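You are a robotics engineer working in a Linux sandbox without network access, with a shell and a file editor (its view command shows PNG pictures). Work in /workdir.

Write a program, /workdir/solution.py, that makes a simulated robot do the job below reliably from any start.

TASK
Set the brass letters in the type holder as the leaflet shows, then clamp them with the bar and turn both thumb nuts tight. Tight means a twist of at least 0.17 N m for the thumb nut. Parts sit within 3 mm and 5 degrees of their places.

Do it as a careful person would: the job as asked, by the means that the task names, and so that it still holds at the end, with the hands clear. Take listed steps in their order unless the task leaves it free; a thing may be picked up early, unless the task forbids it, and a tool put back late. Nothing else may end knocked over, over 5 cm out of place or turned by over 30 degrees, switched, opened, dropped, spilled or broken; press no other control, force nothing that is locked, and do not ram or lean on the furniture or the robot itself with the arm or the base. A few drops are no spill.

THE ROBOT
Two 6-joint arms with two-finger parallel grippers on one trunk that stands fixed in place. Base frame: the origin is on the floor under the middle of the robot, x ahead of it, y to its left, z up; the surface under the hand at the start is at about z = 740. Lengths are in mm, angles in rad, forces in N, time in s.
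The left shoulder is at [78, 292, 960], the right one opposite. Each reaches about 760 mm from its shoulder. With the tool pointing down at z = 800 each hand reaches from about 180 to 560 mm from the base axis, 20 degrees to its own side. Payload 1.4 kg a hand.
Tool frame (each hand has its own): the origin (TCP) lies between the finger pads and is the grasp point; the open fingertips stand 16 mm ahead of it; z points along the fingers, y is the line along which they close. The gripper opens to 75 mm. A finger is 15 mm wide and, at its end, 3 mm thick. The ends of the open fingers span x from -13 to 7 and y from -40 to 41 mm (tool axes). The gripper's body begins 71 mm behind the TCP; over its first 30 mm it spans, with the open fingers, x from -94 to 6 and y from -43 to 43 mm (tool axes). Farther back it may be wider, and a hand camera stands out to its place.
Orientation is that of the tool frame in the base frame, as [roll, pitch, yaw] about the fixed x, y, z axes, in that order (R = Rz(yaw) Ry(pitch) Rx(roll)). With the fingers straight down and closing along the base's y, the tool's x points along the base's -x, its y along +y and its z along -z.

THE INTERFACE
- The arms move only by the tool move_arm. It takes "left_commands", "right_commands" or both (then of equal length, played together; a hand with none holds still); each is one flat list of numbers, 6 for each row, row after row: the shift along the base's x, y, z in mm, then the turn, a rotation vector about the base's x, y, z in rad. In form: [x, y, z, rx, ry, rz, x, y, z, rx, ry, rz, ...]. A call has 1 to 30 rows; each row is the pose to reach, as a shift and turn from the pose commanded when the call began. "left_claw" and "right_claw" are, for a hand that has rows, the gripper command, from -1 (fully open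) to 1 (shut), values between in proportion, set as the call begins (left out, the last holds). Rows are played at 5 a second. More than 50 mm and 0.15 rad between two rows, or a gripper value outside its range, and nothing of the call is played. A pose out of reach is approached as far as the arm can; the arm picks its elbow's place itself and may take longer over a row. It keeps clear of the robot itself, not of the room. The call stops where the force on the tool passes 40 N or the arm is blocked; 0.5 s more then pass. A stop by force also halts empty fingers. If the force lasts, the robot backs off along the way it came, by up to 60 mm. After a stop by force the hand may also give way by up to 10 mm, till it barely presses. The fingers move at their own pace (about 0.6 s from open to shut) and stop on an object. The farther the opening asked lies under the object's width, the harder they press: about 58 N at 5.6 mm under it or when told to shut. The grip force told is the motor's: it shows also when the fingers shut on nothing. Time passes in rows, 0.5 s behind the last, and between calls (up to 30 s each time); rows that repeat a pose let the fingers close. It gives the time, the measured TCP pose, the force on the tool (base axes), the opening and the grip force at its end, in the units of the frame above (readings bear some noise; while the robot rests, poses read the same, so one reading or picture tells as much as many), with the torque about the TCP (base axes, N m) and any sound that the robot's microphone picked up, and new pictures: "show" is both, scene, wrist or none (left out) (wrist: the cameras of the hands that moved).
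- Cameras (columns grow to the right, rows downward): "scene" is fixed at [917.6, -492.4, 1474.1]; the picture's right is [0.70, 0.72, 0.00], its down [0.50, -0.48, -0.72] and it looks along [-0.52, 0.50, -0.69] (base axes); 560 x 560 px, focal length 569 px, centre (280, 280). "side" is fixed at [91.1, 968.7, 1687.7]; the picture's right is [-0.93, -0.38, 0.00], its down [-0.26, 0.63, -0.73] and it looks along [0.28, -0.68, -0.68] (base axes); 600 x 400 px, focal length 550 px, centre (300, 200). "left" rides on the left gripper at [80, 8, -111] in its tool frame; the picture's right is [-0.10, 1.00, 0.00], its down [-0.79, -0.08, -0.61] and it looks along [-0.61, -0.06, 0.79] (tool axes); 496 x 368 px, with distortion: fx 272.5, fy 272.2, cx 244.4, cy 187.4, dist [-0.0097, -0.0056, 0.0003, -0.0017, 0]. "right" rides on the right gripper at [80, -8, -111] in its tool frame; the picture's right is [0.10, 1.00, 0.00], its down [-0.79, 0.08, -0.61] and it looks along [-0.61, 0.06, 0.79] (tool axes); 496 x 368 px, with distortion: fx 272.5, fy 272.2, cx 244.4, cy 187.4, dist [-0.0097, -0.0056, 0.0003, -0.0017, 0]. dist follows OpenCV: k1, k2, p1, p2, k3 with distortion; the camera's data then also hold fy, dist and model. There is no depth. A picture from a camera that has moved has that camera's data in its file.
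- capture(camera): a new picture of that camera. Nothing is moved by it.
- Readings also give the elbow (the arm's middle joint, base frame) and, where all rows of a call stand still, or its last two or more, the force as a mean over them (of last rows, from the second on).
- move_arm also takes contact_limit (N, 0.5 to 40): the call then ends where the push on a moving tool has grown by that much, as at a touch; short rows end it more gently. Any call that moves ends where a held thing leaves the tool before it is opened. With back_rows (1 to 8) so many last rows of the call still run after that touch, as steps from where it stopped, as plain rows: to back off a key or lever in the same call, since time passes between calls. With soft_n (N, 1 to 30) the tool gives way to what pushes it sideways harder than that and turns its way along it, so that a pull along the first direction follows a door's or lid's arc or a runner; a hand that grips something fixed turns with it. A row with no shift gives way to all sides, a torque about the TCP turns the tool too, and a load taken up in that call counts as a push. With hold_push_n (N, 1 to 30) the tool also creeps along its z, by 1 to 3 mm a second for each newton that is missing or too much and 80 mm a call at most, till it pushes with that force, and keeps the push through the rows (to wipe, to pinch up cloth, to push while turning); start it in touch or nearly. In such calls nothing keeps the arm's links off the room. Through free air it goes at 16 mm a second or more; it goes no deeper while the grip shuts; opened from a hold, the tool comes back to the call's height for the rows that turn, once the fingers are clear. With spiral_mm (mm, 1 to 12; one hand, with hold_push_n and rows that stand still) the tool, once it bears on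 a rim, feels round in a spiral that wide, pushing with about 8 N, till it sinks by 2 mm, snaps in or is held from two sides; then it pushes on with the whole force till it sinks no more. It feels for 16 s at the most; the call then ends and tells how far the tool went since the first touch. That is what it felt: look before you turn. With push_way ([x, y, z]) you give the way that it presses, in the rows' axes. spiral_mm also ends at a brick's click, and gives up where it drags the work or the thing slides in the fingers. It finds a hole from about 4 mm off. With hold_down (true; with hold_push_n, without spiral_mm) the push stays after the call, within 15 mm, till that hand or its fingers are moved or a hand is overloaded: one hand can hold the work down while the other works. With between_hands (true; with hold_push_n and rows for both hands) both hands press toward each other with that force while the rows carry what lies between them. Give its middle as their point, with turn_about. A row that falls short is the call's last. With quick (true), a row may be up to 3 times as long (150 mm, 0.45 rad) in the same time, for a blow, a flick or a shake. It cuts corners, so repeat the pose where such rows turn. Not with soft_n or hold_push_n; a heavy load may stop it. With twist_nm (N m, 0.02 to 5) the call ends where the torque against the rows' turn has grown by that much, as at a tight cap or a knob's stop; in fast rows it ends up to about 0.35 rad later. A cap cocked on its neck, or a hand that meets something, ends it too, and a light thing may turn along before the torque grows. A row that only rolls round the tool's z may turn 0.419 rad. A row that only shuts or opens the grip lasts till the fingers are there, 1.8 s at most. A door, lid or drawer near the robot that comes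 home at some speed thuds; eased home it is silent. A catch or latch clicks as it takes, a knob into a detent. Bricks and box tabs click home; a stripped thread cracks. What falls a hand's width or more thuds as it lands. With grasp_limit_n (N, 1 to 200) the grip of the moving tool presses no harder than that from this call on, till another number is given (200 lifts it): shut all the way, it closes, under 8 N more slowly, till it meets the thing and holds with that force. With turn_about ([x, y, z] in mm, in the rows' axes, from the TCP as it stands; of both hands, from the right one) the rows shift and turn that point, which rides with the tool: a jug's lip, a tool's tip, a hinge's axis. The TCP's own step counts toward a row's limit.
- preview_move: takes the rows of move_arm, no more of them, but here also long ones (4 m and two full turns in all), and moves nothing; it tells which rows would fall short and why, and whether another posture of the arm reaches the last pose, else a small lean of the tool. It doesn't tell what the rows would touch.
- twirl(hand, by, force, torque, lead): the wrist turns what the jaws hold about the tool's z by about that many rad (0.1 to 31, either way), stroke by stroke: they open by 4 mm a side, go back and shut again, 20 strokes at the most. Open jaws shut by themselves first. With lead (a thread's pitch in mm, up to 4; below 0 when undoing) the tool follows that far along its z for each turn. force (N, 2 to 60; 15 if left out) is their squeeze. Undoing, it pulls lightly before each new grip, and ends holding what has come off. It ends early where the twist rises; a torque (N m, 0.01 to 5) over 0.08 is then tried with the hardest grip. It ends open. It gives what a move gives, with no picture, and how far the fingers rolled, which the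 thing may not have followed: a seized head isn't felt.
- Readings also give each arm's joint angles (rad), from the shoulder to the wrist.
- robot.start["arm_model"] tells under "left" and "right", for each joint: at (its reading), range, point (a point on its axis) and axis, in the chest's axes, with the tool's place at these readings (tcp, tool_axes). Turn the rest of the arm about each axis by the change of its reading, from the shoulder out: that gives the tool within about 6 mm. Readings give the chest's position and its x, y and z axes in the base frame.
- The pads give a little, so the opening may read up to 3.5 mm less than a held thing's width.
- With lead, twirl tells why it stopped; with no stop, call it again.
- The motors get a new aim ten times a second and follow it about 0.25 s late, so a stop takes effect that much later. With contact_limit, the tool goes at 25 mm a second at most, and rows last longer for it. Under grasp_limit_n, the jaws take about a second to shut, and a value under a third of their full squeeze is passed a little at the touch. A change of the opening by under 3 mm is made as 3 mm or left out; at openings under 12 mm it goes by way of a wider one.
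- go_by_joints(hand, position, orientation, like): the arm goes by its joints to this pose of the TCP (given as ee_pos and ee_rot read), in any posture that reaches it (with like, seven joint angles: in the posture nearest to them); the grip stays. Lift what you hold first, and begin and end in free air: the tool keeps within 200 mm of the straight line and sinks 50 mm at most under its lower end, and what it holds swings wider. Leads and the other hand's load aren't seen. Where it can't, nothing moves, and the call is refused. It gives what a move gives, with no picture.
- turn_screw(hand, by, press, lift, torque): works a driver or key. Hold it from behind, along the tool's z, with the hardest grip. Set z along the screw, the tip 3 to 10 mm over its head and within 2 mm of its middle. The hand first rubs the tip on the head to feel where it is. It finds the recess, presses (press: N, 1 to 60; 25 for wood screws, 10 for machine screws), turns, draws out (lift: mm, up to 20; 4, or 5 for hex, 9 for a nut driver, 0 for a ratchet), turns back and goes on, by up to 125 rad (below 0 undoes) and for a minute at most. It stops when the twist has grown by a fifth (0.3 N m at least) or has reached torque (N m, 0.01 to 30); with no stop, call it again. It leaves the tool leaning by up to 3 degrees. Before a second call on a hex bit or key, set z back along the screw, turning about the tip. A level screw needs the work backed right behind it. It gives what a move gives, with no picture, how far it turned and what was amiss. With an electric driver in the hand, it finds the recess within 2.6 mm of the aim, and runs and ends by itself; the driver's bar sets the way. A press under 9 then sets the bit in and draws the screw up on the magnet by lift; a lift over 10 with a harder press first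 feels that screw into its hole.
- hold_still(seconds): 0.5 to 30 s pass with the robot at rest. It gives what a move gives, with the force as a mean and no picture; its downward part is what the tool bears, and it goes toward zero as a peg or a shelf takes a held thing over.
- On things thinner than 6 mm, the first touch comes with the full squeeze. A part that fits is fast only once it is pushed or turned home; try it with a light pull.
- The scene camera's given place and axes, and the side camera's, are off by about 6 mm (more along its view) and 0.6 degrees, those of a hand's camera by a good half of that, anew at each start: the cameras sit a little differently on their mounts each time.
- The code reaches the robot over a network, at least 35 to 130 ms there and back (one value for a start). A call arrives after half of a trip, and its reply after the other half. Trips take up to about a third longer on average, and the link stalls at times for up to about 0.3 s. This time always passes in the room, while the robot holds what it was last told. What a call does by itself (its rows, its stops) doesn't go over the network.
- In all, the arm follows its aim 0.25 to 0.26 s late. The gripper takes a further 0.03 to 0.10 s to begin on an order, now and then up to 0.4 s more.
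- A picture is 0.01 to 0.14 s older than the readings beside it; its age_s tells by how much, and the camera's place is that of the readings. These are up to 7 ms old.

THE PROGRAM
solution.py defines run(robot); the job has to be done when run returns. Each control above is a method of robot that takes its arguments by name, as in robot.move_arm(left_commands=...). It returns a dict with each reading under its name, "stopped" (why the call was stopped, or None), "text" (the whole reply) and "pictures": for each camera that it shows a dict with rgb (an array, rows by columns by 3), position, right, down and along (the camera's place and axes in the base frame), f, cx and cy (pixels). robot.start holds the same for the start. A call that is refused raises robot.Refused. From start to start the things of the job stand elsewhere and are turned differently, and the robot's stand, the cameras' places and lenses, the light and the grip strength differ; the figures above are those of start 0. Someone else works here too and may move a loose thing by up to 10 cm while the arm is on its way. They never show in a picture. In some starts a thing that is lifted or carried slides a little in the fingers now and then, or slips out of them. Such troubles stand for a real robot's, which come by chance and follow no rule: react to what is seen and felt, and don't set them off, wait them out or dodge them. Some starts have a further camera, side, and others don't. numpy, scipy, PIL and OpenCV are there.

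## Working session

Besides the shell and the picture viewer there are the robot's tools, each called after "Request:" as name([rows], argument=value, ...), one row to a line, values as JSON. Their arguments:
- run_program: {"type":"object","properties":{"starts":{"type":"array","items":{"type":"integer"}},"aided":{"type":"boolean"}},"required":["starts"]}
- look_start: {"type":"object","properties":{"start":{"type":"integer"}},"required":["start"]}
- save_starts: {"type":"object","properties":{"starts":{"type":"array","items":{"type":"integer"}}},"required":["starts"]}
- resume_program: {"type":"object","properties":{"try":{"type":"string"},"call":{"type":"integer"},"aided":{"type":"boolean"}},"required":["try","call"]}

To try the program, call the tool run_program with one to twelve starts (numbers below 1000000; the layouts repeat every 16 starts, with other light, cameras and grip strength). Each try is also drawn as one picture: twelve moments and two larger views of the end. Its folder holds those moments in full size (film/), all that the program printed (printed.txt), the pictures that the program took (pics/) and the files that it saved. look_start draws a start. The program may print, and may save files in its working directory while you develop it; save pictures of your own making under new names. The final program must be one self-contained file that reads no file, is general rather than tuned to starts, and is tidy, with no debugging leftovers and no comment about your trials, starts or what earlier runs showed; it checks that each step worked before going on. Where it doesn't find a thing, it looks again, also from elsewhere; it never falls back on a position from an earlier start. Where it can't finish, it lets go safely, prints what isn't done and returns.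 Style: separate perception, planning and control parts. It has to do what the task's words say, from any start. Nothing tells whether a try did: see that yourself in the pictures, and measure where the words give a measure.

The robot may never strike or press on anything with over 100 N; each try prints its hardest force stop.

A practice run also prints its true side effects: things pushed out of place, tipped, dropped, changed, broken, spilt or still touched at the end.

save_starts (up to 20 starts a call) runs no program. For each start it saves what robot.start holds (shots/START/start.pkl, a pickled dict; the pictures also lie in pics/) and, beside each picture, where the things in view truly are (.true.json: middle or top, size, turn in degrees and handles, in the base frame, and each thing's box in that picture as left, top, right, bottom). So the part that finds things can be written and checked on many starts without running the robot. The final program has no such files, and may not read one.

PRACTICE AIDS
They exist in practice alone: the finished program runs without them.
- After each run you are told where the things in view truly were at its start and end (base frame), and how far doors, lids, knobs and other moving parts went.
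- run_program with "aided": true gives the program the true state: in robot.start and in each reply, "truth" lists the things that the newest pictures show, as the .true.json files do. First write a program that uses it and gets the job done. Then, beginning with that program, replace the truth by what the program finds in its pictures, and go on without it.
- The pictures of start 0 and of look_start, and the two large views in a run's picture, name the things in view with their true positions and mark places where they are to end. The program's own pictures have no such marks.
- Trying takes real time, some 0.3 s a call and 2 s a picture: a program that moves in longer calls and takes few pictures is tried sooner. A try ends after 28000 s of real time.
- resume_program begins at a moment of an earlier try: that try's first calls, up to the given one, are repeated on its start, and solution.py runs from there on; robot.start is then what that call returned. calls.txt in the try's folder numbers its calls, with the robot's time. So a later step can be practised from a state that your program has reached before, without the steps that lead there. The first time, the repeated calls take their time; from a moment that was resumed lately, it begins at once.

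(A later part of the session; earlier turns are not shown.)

```bash
cd /workdir && ls && wc -l src/*.py solution.py && cat build.sh && cat e6.py && cat e4.py
```

```text
__pycache__
b1.py
b2.py
b3.py
build.sh
colours.pkl
dev
e1.py
e2.py
e3.py
e4.py
e5.py
e6.py
f1.py
f10.py
f11.py
f2.py
f3.py
f4.py
f5.py
f6.py
f7.py
f8.py
f9.py
fit1.pkl
fit1.py
fit2.py
fit3.pkl
fit3.py
fit4.py
g1.pkl
g1.py
g2.pkl
g2.py
g3.pkl
g3.py
g4.py
g5.py
g6.py
g7.py
g8.py
g9.py
h1.py
h2.py
h3.py
h4.py
h5.py
h6.py
h7.py
h8.py
h9.py
l1.pkl
l2.pkl
lg.sh
mkds.py
mont.py
o1.txt
o2.txt
p1.py
p2.py
p3.py
p4.py
pics
runs
shots
solution.py
src
start0
t1.py
t10.py
t11.py
t12.py
t13.py
t14.py
t2.py
t3.py
t4.py
t5.py
t6.py
t7.py
t8.py
t9.py
truth.py
v1.py
v2.py
v3.py
v4.py
vr.py
vw.py
   156 src/10_base.py
   101 src/20_kit.py
   124 src/25_shape.py
   369 src/30_view.py
   203 src/35_fit.py
   406 src/45_world.py
    83 src/50_space.py
    49 src/55_route.py
   281 src/60_grasp.py
   176 src/70_hand.py
   168 src/80_skills.py
   208 src/85_work.py
   229 src/90_job.py
  2681 solution.py
  5234 total
#!/bin/bash
# build.sh [experiment.py]  -> solution.py
cd /workdir; cat src/[1-9]*.py $@ > solution.py; python - <<'P'
import runpy,ast,builtins
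g=runpy.run_path('solution.py');t=ast.parse(open('solution.py').read())
stored={n.id for n in ast.walk(t) if isinstance(n,ast.Name) and isinstance(n.ctx,ast.Store)}|{a.arg for a in ast.walk(t) if isinstance(a,ast.arg)}|{n.name for n in ast.walk(t) if isinstance(n,(ast.FunctionDef,ast.ExceptHandler))}
print('built; undefined:',{n.id for n in ast.walk(t) if isinstance(n,ast.Name)}-stored-set(g)-set(dir(builtins)))
P
def run(robot):
    w=restore(robot,'019_start7',147);VERBOSE[0]=True;w.places=[[],[]];LIMIT[0]=1200;Job.proofread=lambda s:setattr(s.world,'doubt',False)
    try:print(w.work())
    except Exception:traceback.print_exc()
    finally:dump(w)
def run(robot):
    w=Job(Proxy(robot))
    try:w.run()
    except Exception:traceback.print_exc()
    finally:dump(w)
```

```bash
cd /workdir && cat src/85_work.py
```

```text
# ======================================================================================
# Control: handling the parts
# ======================================================================================


class Worker(Scout):
    """Takes parts up and sets them down. A held part is not among the world's things."""

    BAR_GRIP, NUT_GRIP = 30.0, 20.0
    TIGHT = 0.32  # N m as read; the wrist's friction makes up to 0.12 of this
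    FEELING = 1.8 * np.array([0 * X, X, -X, Y, -Y, X + Y, -X - Y, X - Y, Y - X])  # where a hole is felt for, in turn

    def take_hold(self, move, force=200.0):
        hand, thing, kind = self.hands[move.side], move.thing, move.thing.kind
        planned = thing.pose
        thing.barred.append((move.side, move.grasp))
        self.travel_to(hand, standoff(planned @ move.grasp), move.width + move.play)
        view = self.look(hand, thing.read)
        change = gap(thing.pose, planned)
        if thing not in self.world.things or thing.kind != kind or norm(change[:3]) > 9 or norm(change[3:]) > 12 * DEG:
            thing.barred.pop()
            raise Interrupted(f"the {kind} is not as it was")
        place = self.world.pinpoint(view, thing)
        goal = place @ move.grasp
        if self.world.space([thing]).room(thing.pose @ move.grasp, move.width + move.play) < -1.5:
            raise Interrupted(f"something is in the way at the {kind}")
        above = nudge(goal, 0.55 * gap(standoff(goal), goal))
        if not hand.reaches(hand.line([above, goal])):
            raise Interrupted(f"the {move.side} arm cannot get at the {kind}")
        hand.arrive(above, 3.0)
        hand.go(goal, 7.0)
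        if norm(gap(goal, hand.tool)[:3]) > 2.5:
            hand.press(goal, 0 * Z, 6)
        offset = gap(inv(hand.tool) @ place, inv(move.grasp)) * (1, 0, 1, 0, 1, 0)
        hand.grip(0, force)
        if not thing.read:
            thing.looks = 0
        if not (-3.5 < hand.opening - move.width < 1.5 if thing.read else hand.opening > 6):
            raise Interrupted(f"the {move.side} hand did not get hold of the {kind}")
        hand.held, hand.hold, hand.width = thing, nudge(inv(move.grasp), offset), hand.opening + 0.8
        self.world.things.remove(thing)
        return hand

    def pick(self, move):
        hand = self.take_hold(move)
        move.thing.barred = []
        hand.go(standoff(hand.tool))

    def let_go(self, hand, bearing=True):
        thing = hand.held
        thing.pose, hand.held = hand.tool @ hand.hold, None
        thing.grain, thing.views, thing.looks = 9.0, [], 0
        self.world.things.append(thing)
        if bearing:
            hand.relax()
        hand.grip(hand.width + 9)
        hand.go(standoff(hand.tool))

    def bring(self, hand, target):
        """Carry the held part over a pose, and see how it sits in the fingers."""
        self.travel_to(hand, standoff(target @ inv(hand.hold)))
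        return self.look(hand)

    def put(self, hand, target):
        """Set the held part down on a level top."""
        thing = hand.held
        self.bring(hand, target)
        goal = target @ inv(hand.hold)
        if self.world.space().room(goal, hand.width + 9) < -1.5 or self.world.crowded(target, thing.kind):
            raise Interrupted("the place to put it down is not free")
        hand.go(shifted(goal, 8 * Z))
        hand.go(shifted(goal, (-2.5 if thing.read else -6.0) * Z), 4.0, free=False)
        self.let_go(hand)
        thing.pose = self.world.settled(thing)
        self.look(hand)

    def seat(self, hand, goal, last):
        """Set the held block in its slot, one edge of its foot first, and slide it up to its neighbour.

        The last block of a row has no room to spare, so it goes down along its neighbour's side.
        """
        world, kind, depth = self.world, hand.held.kind, RAIL - FLOOR
        axes, outward = world.holder[:3, :3], np.sign(carry(inv(world.holder), goal[:3, 3])[0])
        at = lambda *offset: in_slot(world, goal, *offset) @ inv(hand.hold)
        inside = lambda: gap(hand.tool @ hand.hold, goal)[2] < 0.6 * depth
        y, away, along = (0.0, 3, axes @ (0, -2.5, 0)) if last else (8.5, 0, 0 * Z)
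        self.bring(hand, in_slot(world, goal, 2, 10, 0, SLOT_TILT, away))
        world.doubt = True
        for x in (2.5, 1.5, 3.5):
            hand.arrive(at(x, 10, depth + 8, SLOT_TILT, away), 1.5)
            self.look(hand, False)
            if last:
                hand.go(at(x, 0, depth + 6, SLOT_TILT, away), 3.0, 1.6 * along, False)
                hand.press(at(x, 0, depth + 6, SLOT_TILT, away), along)
            hand.go(at(x, y, depth - 1.5, SLOT_TILT, away), 3.0, along, False)
            hand.go([at(-2, y, depth - 2.5, SLOT_TILT, away), at(-1.5, y, 0.5, 2, away / 2)], 2.5,
                    along + axes @ (-0.5, 0, -0.5), False)
            for push in (0.5, 1.5):
                if not inside():
                    hand.press(at(-1, y, 0.5, 2, away / 2), along + axes @ (-push, 0, -1), 12, 1.55)
            if inside():
                break
            hand.relax()
            hand.go(shifted(hand.tool, 8 * Z), 4.0, free=False)
        else:
            raise Interrupted(f"the {kind} does not go into its slot")
        hand.go(at(0, -1, 1), 3.0, axes @ (0, -3, 0), False)
        hand.press(at(0, 0, 0), axes @ (1.5 * outward, -3, -2))
        self.let_go(hand)

    def lay_bar(self, hand, goal):
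        """Bring the held bar over the studs and let it go just above them."""
        self.bring(hand, goal)
        hand.arrive(shifted(goal @ inv(hand.hold), 9 * Z), 2.0)
        self.look(hand, False)
        hand.arrive(goal @ inv(hand.hold), 1.0)
        self.let_go(hand, False)

    def lower_bar_end(self, move, end):
        """Take one end of the bar that lies on the studs, feel its hole onto the stud and bring it down."""
        holder, other = self.world.holder, self.world.holes(move.thing)[1 - end]
        hand = self.take_hold(move, self.BAR_GRIP)
        far, rests = STUDS[1 - end] + other[2] * Z, -WEIGHTS["bar"] / 2 * Z  # half its weight lies on the far end
        at = lambda offset: holder @ bar_between(STUDS[end] + STUD_TOP * Z + offset, far) @ inv(hand.hold)
        height = lambda: self.world.holes(Thing("bar", hand.tool @ hand.hold))[end, 2]
        for offset in self.FEELING:
            hand.go(at(offset + 1.5 * Z), 2.0, rests, False)
            hand.press(at(offset - 3 * Z), rests - 2 * Z, 12, 1.55)
            if height() < STUD_TOP - 4.5:
                hand.go(move.target @ inv(hand.hold), 3.0, rests - 2 * Z, False)
                hand.press(move.target @ inv(hand.hold), rests - 4 * Z, 12, 1.55)
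                break
        self.let_go(hand)

    def turn(self, hand, stroke, height):
        """One clockwise stroke with a grip that slips before the thread is harmed. Gives the torque at its end."""
        hand.grip(0, self.NUT_GRIP)
        if abs(hand.opening - 2 * NUT_RADIUS) > 3.5:
            raise Interrupted("the nut is not between the fingers")
        turned = np.linspace(0, stroke.angle, int(stroke.angle / 0.135) + 2)[1:]
        hand.glide(hand.joints(stroke.tool(height - PITCH * turned / 2 / np.pi, turned)), force=-1.5 * Z, free=False)
        return hand.twist()

    def start_nut(self, hand, stroke, grasp):
        """Feel the held nut onto its stud and give it the first turn."""
        goal = stroke.tool(0.0) @ inv(grasp)
        at = lambda offset: shifted(goal, offset) @ inv(hand.hold)
        self.bring(hand, shifted(goal, STUD_TOP * Z))
        for offset in self.FEELING:
            hand.arrive(at(offset + (STUD_TOP + 5) * Z), 0.8)
            if not self.look(hand, False).held and norm(offset):
                raise Interrupted("the nut does not show between the fingers")
            hand.go(at(offset + (STUD_TOP - 1) * Z), 2.0, -Z, False)
            hand.press(at(offset + THREAD_TOP * Z), -2 * Z, 12, 1.55)
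            hand.press(at(THREAD_TOP * Z), 2.5 * hand.tool[:3, 1] - 2 * Z, 6)
            if norm(gap(hand.tool, at(0 * Z))[:2]) < 4:  # the stud holds it against a push from the side
                break
            hand.relax()
            hand.go(shifted(hand.tool, 7 * Z), 4.0, free=False)
        else:
            raise Interrupted("the nut does not go onto its stud")
        hand.press(at(THREAD_TOP * Z), -2 * Z, 6)
        self.turn(hand, replace(stroke, pinch=stroke.pinch @ inv(grasp) @ inv(hand.hold)), THREAD_TOP)
        self.let_go(hand)

    def run_down(self, stroke, end):
        """Turn the nut on a stud for a few strokes. Gives its height and the torque that it took."""
        hand, wide = self.hands[stroke.side], 2 * NUT_RADIUS + 11
        self.travel_to(hand, standoff(stroke.tool(THREAD_TOP)), wide)
        height = self.world.nut_height(self.look(hand, False), end)
        if height is None:
            return None, 0.0
        height = np.clip(height, CLAMPED, STUD_TOP)
        hand.arrive(stroke.tool(height + 16), 2.0)
        hand.go(stroke.tool(height), 5.0)
        for count in range(int(6 * np.pi / stroke.angle)):
            if count:
                turned = np.linspace(stroke.angle, 0, int(stroke.angle / 0.135) + 2)[1:]
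                hand.glide(hand.joints(stroke.tool(height, turned)))
            torque = self.turn(hand, stroke, height)
            height = max(height - PITCH * stroke.angle / 2 / np.pi, CLAMPED)
            hand.relax()
            hand.grip(wide)
            if torque > self.TIGHT:
                break
        hand.go(standoff(hand.tool))
        return self.world.nut_height(self.look(hand, False), end), torque

    def recover(self):
        """After a mishap: get clear of things, put down what is still held, and see where it went."""
        for hand in [self.hands[side] for side in self.out]:
            if hand.held:
                hand.grip(0, rows=4)
                if hand.opening < max(hand.width - 9, 6):
                    self.world.lost, hand.held = carry(hand.tool, hand.hold[:3, 3]), None
            if not hand.held:
                hand.grip(min(max(hand.opening, hand.width) + 9, OPEN))
            if self.world.space().clearance(hand.tool, hand.balls()) < 14 and hand.tool[2, 3] < CRUISE + 40:
                hand.go(standoff(hand.tool))
            hand.find_aim()
            self.look(hand)
            if hand.held:
                targets = plan_aside(self.world, hand.side, hand.held, hand.hold, hand.width)
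                if not targets:
                    raise Interrupted(f"there is no place to put the {hand.held.kind} down")
                self.put(hand, targets[self.mishaps % len(targets)])
```

```bash
cd /workdir && cat src/90_job.py
```

```text
# ======================================================================================
# The job
# ======================================================================================


class Job(Worker):
    """Decides from the state of the table what to do next, till all is done."""

    PARTS = 19  # sixteen blocks, the bar and two nuts
    PATIENCE = 60  # steps that may pass without progress

    def __init__(self, robot):
        super().__init__(robot)
        self.places = [slot_places(*row) for row in ROWS]
        self.rows = [[] for _ in ROWS]  # the blocks that stand in their places
        self.nuts = [None, None]  # the nuts on the studs
        self.tight = [False, False]
        self.proofed = False
        self.spots, self.searched = [], 0

    def loose(self, kind):
        return [thing for thing in self.world.things if thing.kind == kind and thing.read and not thing.done]

    def make(self, move):
        self.pick(move)
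        self.put(self.hands[move.side], move.target)

    def clear(self, thing):
        """Take one step toward having a part read and standing free."""
        if not thing.read and thing.looks < 3:
            return self.inspect(thing)
        move = plan_away(self.world, thing)
        if move:
            return self.make(move)
        self.make_room(thing)

    def make_room(self, thing):
        """Move away a neighbour that keeps the fingers from a part."""
        thing.barred = []
        others = [other for other in self.world.things if other is not thing and not other.done
                  and other.kind not in ("bar", *SPARES) and norm(other.middle - thing.middle) < 70]
        for other in sorted(others, key=lambda other: norm(other.middle - thing.middle)):
            if not other.read and other.looks < 3:
                return self.inspect(other)
            move = plan_away(self.world, other)
            if move:
                return self.make(move)
        self.inspect(thing)

    def search(self):
        """Look at the next stretch of the table, beginning where a part last went missing."""
        if self.world.lost is not None or not self.spots:
            centre = self.world.holder[:3, 3] if self.world.lost is None else self.world.lost
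            self.spots, self.searched, self.world.lost = plan_search(self.world, centre), 0, None
        self.searched += 1
        self.peek(self.spots.pop(0), 280)

    def seek(self):
        """Take one step toward finding a part that is needed and not known."""
        things = sorted(self.world.things, key=lambda thing: thing.looks)
        unread = [thing for thing in things if not thing.read]
        unsure = [thing for thing in things if thing.kind in WIDTHS and not thing.sure and thing.looks < 2]
        if unread and unread[0].looks < 3:
            self.inspect(unread[0])
        elif len(things) < self.PARTS and (self.world.lost is not None or self.searched < 6):
            self.search()
        elif unread:
            self.clear(unread[self.mishaps % len(unread)])
        elif unsure:
            self.inspect(unsure[0])
        else:
            self.search()

    def set_letter(self, row, places):
        letter, place = places[len(row)]
        blocks = self.loose(letter)
        strays = [thing for thing in self.world.things if not thing.done and self.world.on_holder(thing)]
        moves = [plan_letter(self.world, block, place) for block in blocks if not strays or strays == [block]]
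        move = min(filter(None, moves), key=lambda move: move.cost, default=None)
        if move and move.last:
            self.pick(move)
            self.seat(self.hands[move.side], move.target, len(row) == len(places) - 1)
            if self.confirm(self.hands[move.side], letter, move.target):
                move.thing.pose, move.thing.done, move.thing.looks = move.target, True, 0
                row.append(move.thing)
                self.world.doubt = False
        elif move:
            self.make(move)
        elif strays:
            self.clear(max(strays, key=lambda thing: thing.middle[1] + 3 * thing.middle[2] - 8 * thing.looks))
        elif blocks:
            self.make_room(blocks[0])
        else:
            self.seek()

    def confirm(self, hand, letter, place):
        """Whether a letter stands at its place, as seen from where the hand is or else from above."""
        if self.world.stands(self.look(hand, False), letter, place):
            return True
        view = self.peek(carry(place, TYPE_HEIGHT * Z), 170)
        return bool(view and self.world.stands(view, letter, place))

    def proofread(self):
        """Read both rows anew. From a letter that is not as it should be, the rest of its row counts as loose."""
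        view = self.peek(carry(self.world.holder, TYPE_HEIGHT * Z), 200)
        for row in self.rows:
            for count, block in enumerate(row):
                if not (view and self.world.stands(view, block.kind, block.pose)
                        or self.confirm(self.nearest_hands(block.middle)[0], block.kind, block.pose)):
                    for other in row[count:]:
                        other.done = False
                    del row[count:]
                    self.peek(block.middle, 170)
                    break
        self.world.doubt = False

    @property
    def bar(self):
        return next((thing for thing in self.world.things if thing.kind == "bar"), None)

    def seek_bar(self):
        """Look for the bar, first where it was last seen, then all over the table."""
        centre = self.calibration.fixture(2)[:3, 3] if self.world.lost is None else self.world.lost
        views, self.world.lost = [], None
        for spot in plan_search(self.world, centre):
            views += filter(None, [self.peek(spot, 350)])
            if views and self.world.find_bar(views[-3:]):
                return

    def view_bar(self, bar):
        """Look at both ends of the bar on the holder. Tells whether it lies over the studs."""
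        ends = sorted(carry(self.world.holder, 0.9 * STUDS + STUD_TOP * Z), key=lambda end: self.nearest_hands(end)[0].side not in self.out)
        views = [view for view in (self.peek(end, 170) for end in ends) if view]
        return bool(views) and self.world.fit_laid_bar(views, bar)

    def set_bar(self):
        world, bar = self.world, self.bar
        over_studs = lambda reach: norm((world.holes(bar) - STUDS)[:, :2]).max() < reach
        if bar and over_studs(20) and not self.view_bar(bar):
            world.things.remove(bar)
            world.lost, bar = bar.middle, None
        if not bar:
            return self.seek_bar()
        if not over_studs(8):
            move = plan_bar(world, bar)
            if not move:
                return self.make_room(bar)
            self.pick(move)
            return self.lay_bar(self.hands[move.side], move.target)
        ends = [end for end, hole in enumerate(world.holes(bar)) if hole[2] > SPINE + 1]
        moves = [(move, end) for end in ends for move in [plan_bar_end(world, bar, end)] if move]
        if moves:
            self.lower_bar_end(*min(moves, key=lambda entry: entry[0].cost))
        elif not ends:
            bar.pose, bar.done, self.proofed = world.holder @ pose(SPINE * Z), True, False

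    def set_nut(self, end):
        nuts = self.loose("nut")
        plans = [plan for plan in (plan_nut(self.world, nut, end) for nut in nuts if nut.upright) if plan[0]]
        move, stroke = min(plans, key=lambda plan: plan[0].cost, default=(None, None))
        if move and move.last:
            self.pick(move)
            self.start_nut(self.hands[move.side], stroke, move.grasp)
            move.thing.pose, move.thing.done = stroke.stud @ pose(THREAD_TOP * Z), True
            self.nuts[end] = move.thing
        elif move:
            self.make(move)
        elif nuts:
            self.clear(nuts[self.mishaps % len(nuts)])
        else:
            self.seek()

    def tighten(self, end):
        nut = self.nuts[end]
        stroke = min(sum(plan_strokes(self.world, end, [nut]), []), key=lambda stroke: stroke.cost)
        height, torque = self.run_down(stroke, end)
        if height is None:
            view = self.peek(nut.middle, 170, (0.5, 0, -1))
            height = view and self.world.nut_height(view, end)
        if height is None:
            self.world.things.remove(nut)
            self.world.lost, self.nuts[end] = nut.middle, None
        else:
            nut.pose = stroke.stud @ pose(height * Z)
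            self.tight[end] = torque > self.TIGHT and height < CLAMPED + 2.5

    def advance(self):
        """Do the next thing that needs doing. Tells whether all is done."""
        if self.world.doubt:
            self.proofread()
        for row, places in zip(self.rows, self.places):
            if len(row) < len(places):
                self.proofed = False
                self.set_letter(row, places)
                return False
        if not self.proofed:
            self.proofread()
            self.proofed = True
        elif not (self.bar and self.bar.done):
            self.set_bar()
        elif not all(self.tight):
            end = self.tight.index(False)
            self.tighten(end) if self.nuts[end] else self.set_nut(end)
        else:
            return True
        return False

    def progress(self):
        return sum(thing.done for thing in self.world.things) + sum(self.tight)

    def run(self):
        self.survey()
        self.work()

    def work(self):
        best, idle, upset = 0, 0, False
        while idle < self.PATIENCE:
            try:
                if upset:
                    self.recover()
                upset = False
                if self.advance():
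                    return True
            except (Interrupted, self.robot.Refused) as trouble:
                print(f"Trying again: {trouble}.")
                upset, self.mishaps = True, self.mishaps + 1
            idle = 0 if self.progress() > best else idle + 1
            best = max(best, self.progress())
        return False
```

Request:
resume_program(try="019_start7", call=147)

```text
start 7: the program ran to its end; ended at 1247 s after 376 calls; force stops 0; side effects: none; picture: runs/022_start7/film.png
truly, at the start (base frame, mm): type holder middle [430.0, -5.0, 758.0], turned -90.0 degrees; letter o block middle [503.0, 325.0, 763.0], turned 155.0 degrees; letter r block middle [259.0, 225.0, 763.0], turned 160.0 degrees; letter r block middle [498.0, -220.0, 763.0], turned -90.0 degrees; letter a block middle [214.0, 372.0, 750.0], turned -90.0 degrees; letter v block middle [303.0, -220.0, 763.0], turned -90.0 degrees; letter e block middle [531.0, 224.0, 763.0], turned 56.0 degrees; letter l block middle [389.0, 248.0, 763.0], turned -43.0 degrees; letter a block middle [571.0, 308.0, 750.0], turned 87.0 degrees; letter t block middle [368.0, -220.0, 763.0], turned -90.0 degrees; letter e block middle [455.0, 384.0, 763.0], turned -146.0 degrees; letter l block middle [463.0, 287.0, 763.0], turned 177.0 degrees; letter i block middle [390.0, 378.0, 763.0], turned 104.0 degrees; letter e block middle [423.0, 287.0, 763.0], turned 77.0 degrees; letter r block middle [433.0, -220.0, 763.0], turned -90.0 degrees; clamp bar middle [400.0, -370.0, 760.0], turned 0.0 degrees
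truly, at the end (base frame, mm): type holder middle [429.0, -5.0, 758.0], turned -90.0 degrees; letter o block middle [503.0, 325.0, 763.0], turned 155.0 degrees; letter r block middle [259.0, 225.0, 763.0], turned 160.0 degrees; letter r block middle [497.0, -220.0, 763.0], turned -90.0 degrees; letter a block middle [214.0, 372.0, 750.0], turned -90.0 degrees; letter v block middle [302.0, -220.0, 763.0], turned -90.0 degrees; letter e block middle [531.0, 224.0, 763.0], turned 56.0 degrees; letter l block middle [389.0, 248.0, 763.0], turned -43.0 degrees; letter a block middle [571.0, 308.0, 750.0], turned 87.0 degrees; letter t block middle [367.0, -220.0, 763.0], turned -90.0 degrees; letter e block middle [455.0, 384.0, 763.0], turned -146.0 degrees; letter l block middle [463.0, 287.0, 763.0], turned 177.0 degrees; letter i block middle [390.0, 378.0, 763.0], turned 104.0 degrees; letter e block middle [423.0, 287.0, 763.0], turned 77.0 degrees; letter r block middle [432.0, -220.0, 763.0], turned -92.0 degrees; clamp bar middle [429.0, -6.0, 763.0], turned 90.0 degrees
.3 M0.09 lag -1.1 F[ 1.5 -0.5  1.5] g19  t890
     turn   h25.0 M0.10 lag -1.4 F[-0.3 -0.2  1.9] g19  t906
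     turn   h25.0 M0.06 lag -1.2 F[ 0.4 -0.4  1. ] g18  t922
     look #18 r t926 n132 jump [ 0.4 -1.6 -0.6]
     nut_height 25.9
     look #19 r t935 n147 jump [ 0.7 -0.4  0.2]
     nut_height 27.5
     turn   h27.5 M0.16 lag -1.4 F[ 1.5 -0.2  1.6] g18  t949
     turn   h27.0 M0.11 lag -1.5 F[0.5 0.  1.2] g18  t965
     turn   h26.5 M0.10 lag -1.5 F[ 1.2 -0.9  1.2] g18  t981
     turn   h26.0 M0.09 lag -1.3 F[ 1.4 -1.2  2.2] g18  t997
     turn   h25.5 M0.10 lag -1.2 F[0.1 0.2 1.9] g18  t1013
     turn   h25.0 M0.08 lag -1.1 F[0.  0.  1.4] g19  t1029
     look #20 r t1033 n130 jump [-0.3 -0.3 -0.7]
     nut_height 26.7
     look #21 r t1042 n149 jump [0.3 0.2 0.2]
     nut_height 26.3
     turn   h26.3 M0.08 lag -1.1 F[ 0.1 -0.5  1.6] g18  t1060
     turn   h25.8 M0.09 lag -1.3 F[ 0.1 -0.5  1.5] g18  t1076
     turn   h25.3 M0.08 lag -1.3 F[-1.2 -0.5  1.6] g18  t1091
     turn   h25.0 M0.08 lag -1.3 F[ 0.6 -0.1  1.7] g18  t1107
     turn   h25.0 M0.10 lag -1.3 F[ 0.7 -0.9  1.7] g18  t1123
     turn   h25.0 M0.10 lag -1.2 F[ 1.9 -0.7  0.8] g18  t1139
     look #22 r t1143 n129 jump [ 0.  -0.7 -0.9]
     nut_height 25.4
     look #23 r t1152 n148 jump [0.9 0.2 0.2]
     nut_height 27.2
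     turn   h27.2 M0.10 lag -1.1 F[-1.7 -0.6 -0.1] g18  t1164
     turn   h26.7 M0.12 lag -1.2 F[-1.2 -0.1  0.5] g18  t1179
     turn   h26.2 M0.11 lag -1.2 F[0.8 0.2 1.5] g19  t1195
     turn   h25.7 M0.07 lag -1.2 F[1.2 0.1 2.3] g18  t1211
     turn   h25.2 M0.14 lag -1.2 F[-0.3 -0.1  1. ] g18  t1227
     turn   h25.0 M0.09 lag -1.1 F[ 0.5 -1.1  1.5] g18  t1243
     look #24 r t1247 n126 jump [-0.1 -0.7 -0.9]
     nut_height 26.0
Traceback (most recent call last):
  File "solution.py", line 2679, in run
    try:print(w.work())
              ~~~~~~^^
  File "solution.py", line 2546, in work
    if self.advance():
       ~~~~~~~~~~~~^^
  File "solution.py", line 2674, in _advance2
    if clock()>LIMIT[0] or self.mishaps>14:raise SystemError('dev limit')
                                           ^^^^^^^^^^^^^^^^^^^^^^^^^^^^^^
SystemError: dev limit
END t1247 call 523 mishaps 0 rows ['', ''] L!(397,244,763) F(441,216,763) E(431,284,763) L!(471,284,763) I!(399,375,763) E!(539,221,763) O!(511,322,763) E!(462,381,763) V?(580,306,751 t90) P!(310,281,763) V?(222,368,750 t96) R!(267,221,763) T!(378,-223,763) R!(443,-224,763) R!(508,-224,763) nut!(537,-282,753) V!(312,-223,763)
```

```bash
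cd /workdir && cat src/70_hand.py src/80_skills.py
```

```text
# ======================================================================================
# Control: one arm with soft, sticking joints
# ======================================================================================


class Interrupted(Exception):
    """A step did not go as meant; the job looks at things anew."""


class Hand:
    """Moves one arm along joint paths, making up for its friction, and takes its pictures."""

    STIFFNESS = np.array([80.0, 80, 80, 10, 10, 10])  # N m / rad
    SAG = np.array([0, -0.17, -0.18, 0, 0, 0]) * DEG
    SWAY = np.array([1, 1, -1, 1, 1, 1])

    def __init__(self, robot, side, chain, calibration):
        self.robot, self.side, self.chain, self.calibration = robot, side, chain, calibration
        self.read(robot.start)
        self.aim = chain.tool(self.q)  # the pose last commanded, as far as it is known
        self.aim_known = False
        self.stickiness = np.ones(6)
        self.lash = np.zeros(6)
        self.bias = np.eye(4)  # from the calibrated pose to the one last seen; good nearby only
        self.held, self.hold, self.width = None, np.eye(4), 0.0  # a part, its pose in the tool, its width

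    def read(self, reply):
        get = lambda name: np.array(reply[f"{self.side}_{name}"], float)
        self.q = self.chain.joints(pose(get("ee_pos"), Rotation.from_euler("xyz", get("ee_rot")).as_rotvec()))
        self.opening = float(get("opening"))
        self.reply = reply

    @property
    def tool(self):
        return self.bias @ self.calibration.tool(self.side, self.q, self.lash)

    def joints(self, tool):
        return self.calibration.joints(self.side, inv(self.bias) @ tool)

    def can_take(self, tools):
        return bool((self.chain.slack(self.joints(tools)) > 0.025).all())

    def balls(self, opening=None):
        """The hand and what it holds."""
        balls = hand_points(max(self.opening, opening or 0))
        if self.held is None:
            return balls
        points = carry(self.hold, SHAPES[self.held.kind].points[::5])
        return np.vstack([balls, np.c_[points, np.zeros(len(points))]])

    def friction(self, q):
        """How far each joint trails its command before it moves."""
        usual = np.broadcast_to([0.42, 0.25, 0.85, 0.78, 0.9, 0.7], np.shape(q)).copy()
        usual[..., 1] += 0.112 * abs(self.chain.mechanics(q)[2][..., 1])
        return usual * DEG * self.stickiness

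    def lean(self, q, force=(0, 0, 0), torque=(0, 0, 0)):
        """How far the command must lie from q to bear the load and exert this force and torque."""
        load = WEIGHTS.get(self.held.kind, 0.9) if self.held else 0.0
        wrench = np.r_[(np.asarray(force, float) + load * Z) / 1000, torque]
        return self.SAG + wrench @ self.chain.mechanics(q)[1] / self.STIFFNESS

    def _rows(self, tools):
        rows, last = gap(tools, self.aim), 0 * Z
        for row in rows:  # a turn goes on beyond half a circle without a jump
            last = row[3:] = min(row[3:], row[3:] - 2 * np.pi * unit(row[3:]), key=lambda turn: norm(turn - last))
        return [float(value) for value in rows.ravel()]

    def reaches(self, path):
        """Whether the robot would follow this joint path without meeting itself."""
        some = np.linspace(0, len(path) - 1, min(len(path), 30)).round().astype(int)
        try:
            reply = self.robot.preview_move(**{f"{self.side}_commands": self._rows(self.chain.tool(path[some]))})
        except self.robot.Refused:
            return False
        return "every row is in reach" in reply["text"]

    def play(self, commands, opening=None, **options):
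        """Command these joint angles, one a row."""
        commands = np.clip(commands, self.chain.limits[:, 0] + 0.003, self.chain.limits[:, 1] - 0.003)
        tools, last = [], self.aim
        for tool in self.chain.tool(commands):
            step = gap(tool, last)
            count = int(max(norm(step[:3]) / 48, norm(step[3:]) / 0.145)) + 1
            tools += [nudge(last, step * (k + 1) / count) for k in range(count)]
            last = tool
        if opening is not None:
            options[f"{self.side}_claw"] = float(np.clip(1 - 2 * opening / OPEN, -1, 1))
        for part in np.array_split(np.array(tools), (len(tools) + 29) // 30):
            self.read(self.robot.move_arm(**{f"{self.side}_commands": self._rows(part)}, **options))
            self.aim = part[-1]
            trouble = self.reply["stopped"] or next((text for text in ("out of reach", "short") if text in self.reply["text"]), None)
            if trouble:
                self.aim, self.aim_known = self.chain.tool(self.q + self.SAG), False
                raise Interrupted(f"the {self.side} arm stopped: {trouble}")

    def glide(self, path, opening=None, force=(0, 0, 0), free=True):
        """Follow a joint path, a point a row, leading each joint by its friction."""
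        path = np.asarray(path)
        steps = np.diff(np.vstack([self.q, path]), axis=0)
        ahead = steps + np.vstack([steps[1:], 0 * steps[:1]])
        way = np.clip(ahead / (0.12 * DEG), -1, 1)
        commands = path + self.lean(path[-1], force)
        led = commands + 0.85 * way * self.friction(path)
        self.play([*led, led[-1], led[-1], commands[-1]], opening)
        self.lash = np.where(abs(way[-1]) == 1, way[-1], self.lash)
        if free and self.aim_known and len(path) > 2:
            steady = (abs(way[-3:].sum(0)) == 3) & (abs(steps[-3:].sum(0)) > 1.5 * DEG)
            behind = (path[-1] - self.q) * way[-1] / self.friction(self.q)
            self.stickiness = np.clip(self.stickiness + 0.15 * steady * np.clip(behind, -0.5, 0.5), 0.65, 1.5)

    def shaken(self, q, rows, high=1.55, low=0.7, joints=1.0):
        """Commands that rock the joints about q, ever less, so that friction lets them find it."""
        swing = np.linspace(high, low, rows) * (-1.0) ** (np.arange(rows) // 2)
        return [*(q + swing[:, None] * self.SWAY * joints * self.friction(q)), q]

    def settle(self, q, rows=12, free=True):
        """Come to rest at q, from nearby."""
        self.play(self.shaken(q + self.lean(q), rows))
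        self.lash = np.zeros(6)
        if free:
            error = gap(self.chain.tool(self.q), self.chain.tool(q))
            self.aim = nudge(self.aim, error * (0.25 if self.aim_known else 1.0))

    def find_aim(self):
        """Learn, in free air, which pose the arm is commanded to."""
        while not self.aim_known:
            q = self.q
            self.settle(q, 20)
            self.aim_known = abs(self.q - q).max() < 0.6 * DEG

    def line(self, goals, step=12.0):
        """Joint path of straight moves through true tool poses."""
        start, tools = self.tool, []
        for goal in np.reshape(goals, (-1, 4, 4)):
            whole = gap(goal, start)
            count = int(max(norm(whole[:3]) / step, norm(whole[3:]) * 250 / step)) + 1
            tools.append(nudge(start, np.outer(np.arange(1, count + 1) / count, whole)))
            start = goal
        if not self.can_take(np.concatenate(tools)):
            raise Interrupted(f"the {self.side} arm does not reach that far")
        return self.joints(np.concatenate(tools))

    def go(self, goals, step=12.0, force=(0, 0, 0), free=True):
        self.glide(self.line(goals, step), force=force, free=free)

    def arrive(self, goal, within):
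        """Go to a pose in free air and come to rest close to it."""
        self.go(goal)
        for rows in (8, 14):
            error = gap(goal, self.tool)
            if norm(error[:3]) + 20 * norm(error[3:]) > within:
                self.settle(self.joints(goal), rows)

    def press(self, goal, force, rows=8, high=1.3):
        """Bear on what is in the way at a pose, with a force, shaking off the joints' friction."""
        q = self.line(goal)[-1]
        self.play(self.shaken(q + self.lean(q, force), rows, high))

    def twist(self):
        """The torque with which what the hand holds resists a clockwise turn."""
        return self.reply[f"{self.side}_ft_torque"][2]

    def relax(self):
        """Stop bearing on anything."""
        self.play([self.q + self.lean(self.q)] * 2)

    def grip(self, opening, force=200.0, rows=2):
        """Open or shut the fingers while the arm holds still."""
        self.read(self.robot.move_arm(**{f"{self.side}_commands": [0.0] * 6 * rows, "grasp_limit_n": force,
                                         f"{self.side}_claw": float(np.clip(1 - 2 * opening / OPEN, -1, 1))}))

    def picture(self):
        return self.robot.capture(camera=self.side)["pictures"][self.side]


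# ======================================================================================
# Control: going about and looking
# ======================================================================================


class Scout:
    """Moves the hands about the table, one at a time, and looks at things with them."""

    def __init__(self, robot):
        self.robot = robot
        self.world = World(robot.start)
        self.calibration = self.world.calibration
        self.hands = {side: Hand(robot, side, self.world.chains[side], self.calibration) for side in SIDES}
        self.out = set(SIDES)  # hands that are not parked
        self.mishaps = 0

    def travel(self, hand, goals, opening=None):
        """Go to the first of these joint goals that has a clear route. Tells whether one had."""
        if len(goals):
            for side in self.out - {hand.side}:
                self.park(self.hands[side])
            self.out.add(hand.side)
        return self._move(hand, goals, opening)

    def _move(self, hand, goals, opening=None):
        space, balls = self.world.space(), hand.balls(opening)
        for goal in goals[:12]:
            routes = plan_route(self.calibration, hand.side, space, balls, hand.q, goal)
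            for path, _ in zip(routes, range(4)):
                if hand.reaches(path):
                    hand.bias = np.eye(4)
                    hand.glide(path, opening)
                    hand.find_aim()
                    return True
        return False

    def travel_to(self, hand, tool, opening=None):
        goal = self.calibration.joints(hand.side, tool)
        if not (hand.chain.slack(goal) > 0.025 and self.travel(hand, [goal], opening)):
            raise Interrupted(f"the {hand.side} arm finds no way there")

    def park(self, hand):
        outward = np.sign(hand.chain.base[1])
        rests = [pointing_down((290, y * outward, 960), turn * outward) for y, turn in ((420, 0.4), (480, 0.7))]
        if not self._move(hand, hand.chain.joints(np.array(rests)), OPEN):
            raise Interrupted(f"the {hand.side} arm finds no way to its rest")
        self.out.discard(hand.side)

    def look(self, hand, observe=True):
        """Take a picture, and learn from it where the hand, what it holds and the things round it are."""
        view, held = View(hand.picture(), hand.side, hand.opening), hand.held
        covers = self.world.pieces() + (pieces_of(held.kind, hand.tool @ hand.hold) if held else [])
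        view.support = self.calibration.locate(view, hand.q, hand.lash, covers)
        hand.bias = view.tool @ inv(self.calibration.tool(hand.side, hand.q, hand.lash))
        if held:
            held.pose = view.tool @ hand.hold
            view.held = self.world.find_held(view, held)
            if view.held:
                held.pose, hand.hold = view.held.pose, inv(view.tool) @ view.held.pose
            view.hidden |= view.paint(pieces_of(held.kind, held.pose), 4 if view.held else 16)
        if observe:
            self.world.observe(view)
        return view

    def look_at(self, hand, target, distance, sight=-Z, yaw=None, observe=True):
        """Go where the camera sees a point and take a picture; None if this hand cannot."""
        goals = plan_vantage(self.calibration, hand.side, self.world.space(), hand.balls(OPEN), hand.q,
                             np.asarray(target, float), distance, unit(np.asarray(sight, float)), yaw)
        return self.look(hand, observe) if self.travel(hand, goals, OPEN) else None

    def nearest_hands(self, point):
        return sorted(self.hands.values(), key=lambda hand: norm(hand.chain.base - point) - 60 * (hand.side in self.out))

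    def peek(self, point, distance, sight=-Z, yaw=None):
        """Look at a point with whichever hand can."""
        views = (self.look_at(hand, point, distance + more, sight, yaw) for more in (0, 60) for hand in self.nearest_hands(point))
        return next(filter(None, views), None)

    def inspect(self, thing):
        """Have one more close look at a thing whose face is unread: from above, or at one of its ends."""
        thing.looks += 1
        normal = thing.pose[:3, 2] * (1, 1, 0)
        if norm(normal) < 0.5:
            normal = carry(spin(Z, 2.1 * thing.looks), -X) * (thing.looks > 1)
        elif thing.looks % 2 == 0:
            normal = -normal
        self.peek(thing.middle, 170, -normal - 0.9 * Z)

    def survey(self):
        """Calibrate both hands, find the fixtures and go over the trays."""
        for side in SIDES[::-1]:
            self.learn_fingers(self.hands[side], self.find_holder(self.hands[side]))
        self.calibration.anchor()
        for side in SIDES:
            views = self.scan_tray(self.hands[side])
            if side == "right":
                self.world.find_bar(views)
            for view in views[::-1]:
                self.world.observe(view)
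            for _ in range(3):
                for thing in [thing for thing in self.world.things if not thing.read]:
                    if thing in self.world.things and not thing.read and thing.looks < 3:
                        self.inspect(thing)

    def find_holder(self, hand):
        """Find the holder by its red stripe, and calibrate this hand on it."""
        calibration, outward = self.calibration, np.sign(hand.chain.base[1])
        places = [np.array([x, y, TABLE]) for y in (-50, 150, -250) for x in (440, 540, 340)]
        place = self.world.holder[:3, 3] if calibration.known[0] else places.pop(0)
        middle = (STRIPE[0] + STRIPE[1]) / 2
        for attempt in range(14):
            sight = unit(np.array([0.45, -(0.25, 0.1, 0.4)[attempt % 3] * outward, -1]))
            goals = plan_vantage(calibration, hand.side, self.world.space(), hand.balls(), hand.q,
                                 place - (10 + 15 * (attempt % 2)) * X, 370, sight, 0.0)
            stripe = None
            if self.travel(hand, goals):
                view = View(hand.picture(), hand.side, hand.opening)
                calibration.foresee(view, hand.q, hand.lash)
                stripe = find_stripe(view)
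            if stripe is None:
                place = places[attempt % len(places)]
                continue
            ends = view.on_level(stripe[0], TABLE + RAIL)
            yaw = heading(ends[1] - ends[0]) - np.pi / 2
            place = carry(pose(ends.mean(0), yaw * Z), (-middle, 0, -RAIL))
            if stripe[1]:
                if not any(calibration.records.values()):
                    calibration.add_fixture(0, [*place[:2], yaw])
                hint = np.array([[middle, -STRIPE[2], RAIL], [middle, STRIPE[2], RAIL]]), stripe[0]
                if calibration.locate(view, hand.q, hand.lash, hint=hint) > 150:
                    break
        else:
            raise Interrupted("the type holder was not found")
        views = [view]
        for y, distance, sight, yaw in ((0, 300, (0.5, -0.3, -1), 0), (20, 270, (0.2, -0.6, -1), -45),
                                        (0, 220, (0.1, -0.5, -1), -90), (70, 240, (0.5, -0.1, -1), -60),
                                        (60, 220, (0.6, -0.2, -1), 25), (90, 260, (0.3, 0, -1), -10)):
            views.append(self.look_at(hand, carry(self.world.holder, (0, y * outward, RAIL)), distance,
                                      np.multiply(sight, (1, outward, 1)), yaw * outward * DEG, False))
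        return [view for view in views if view]

    def scan_tray(self, hand):
        """Pictures that cover the tray on this hand's side and the table round it."""
        calibration, outward = self.calibration, np.sign(hand.chain.base[1])
        index, views = 1 + SIDES.index(hand.side), []
        aside = lambda points: carry(inv(self.world.holder), points)[..., 1] * outward > HOLDER_HALF[1]
        for x, y, yaw in ((-30, 290, 0), (-100, 290, 20), (40, 290, -20), (-30, 400, 0), (-30, 220, 0)):
            if calibration.known[index]:
                break
            views.append(self.look_at(hand, carry(self.world.holder, (x, y * outward, 0)), 400, -Z, yaw * outward * DEG, False))
            found, share = find_patch([view for view in views if view], is_blue, np.array(FELT_HALF), FELT, 4.0, aside)
            if share > 0.6:
                calibration.add_fixture(index, found)
                views[-1] = self.look(hand, False)
        if not calibration.known[index]:
            raise Interrupted(f"the {hand.side} tray was not found")
        for x, y in ((-150, -90), (-150, 90), (-20, 100), (120, 90), (120, -90), (-20, -90)):
            target = carry(calibration.fixture(index), (x, y * outward, 20))
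            views.append(self.look_at(hand, target, 270, -Z, 0.0, False))
        return [view for view in views if view]

    def learn_fingers(self, hand, views):
        """The fingers stay dark while the background changes: fit the camera to their outline."""
        blend = copy(views[0])
        blend.rgb = np.percentile([view.rgb for view in views], 75, axis=0).astype(np.float32)
        return self.calibration.fit_fingers(blend)
```

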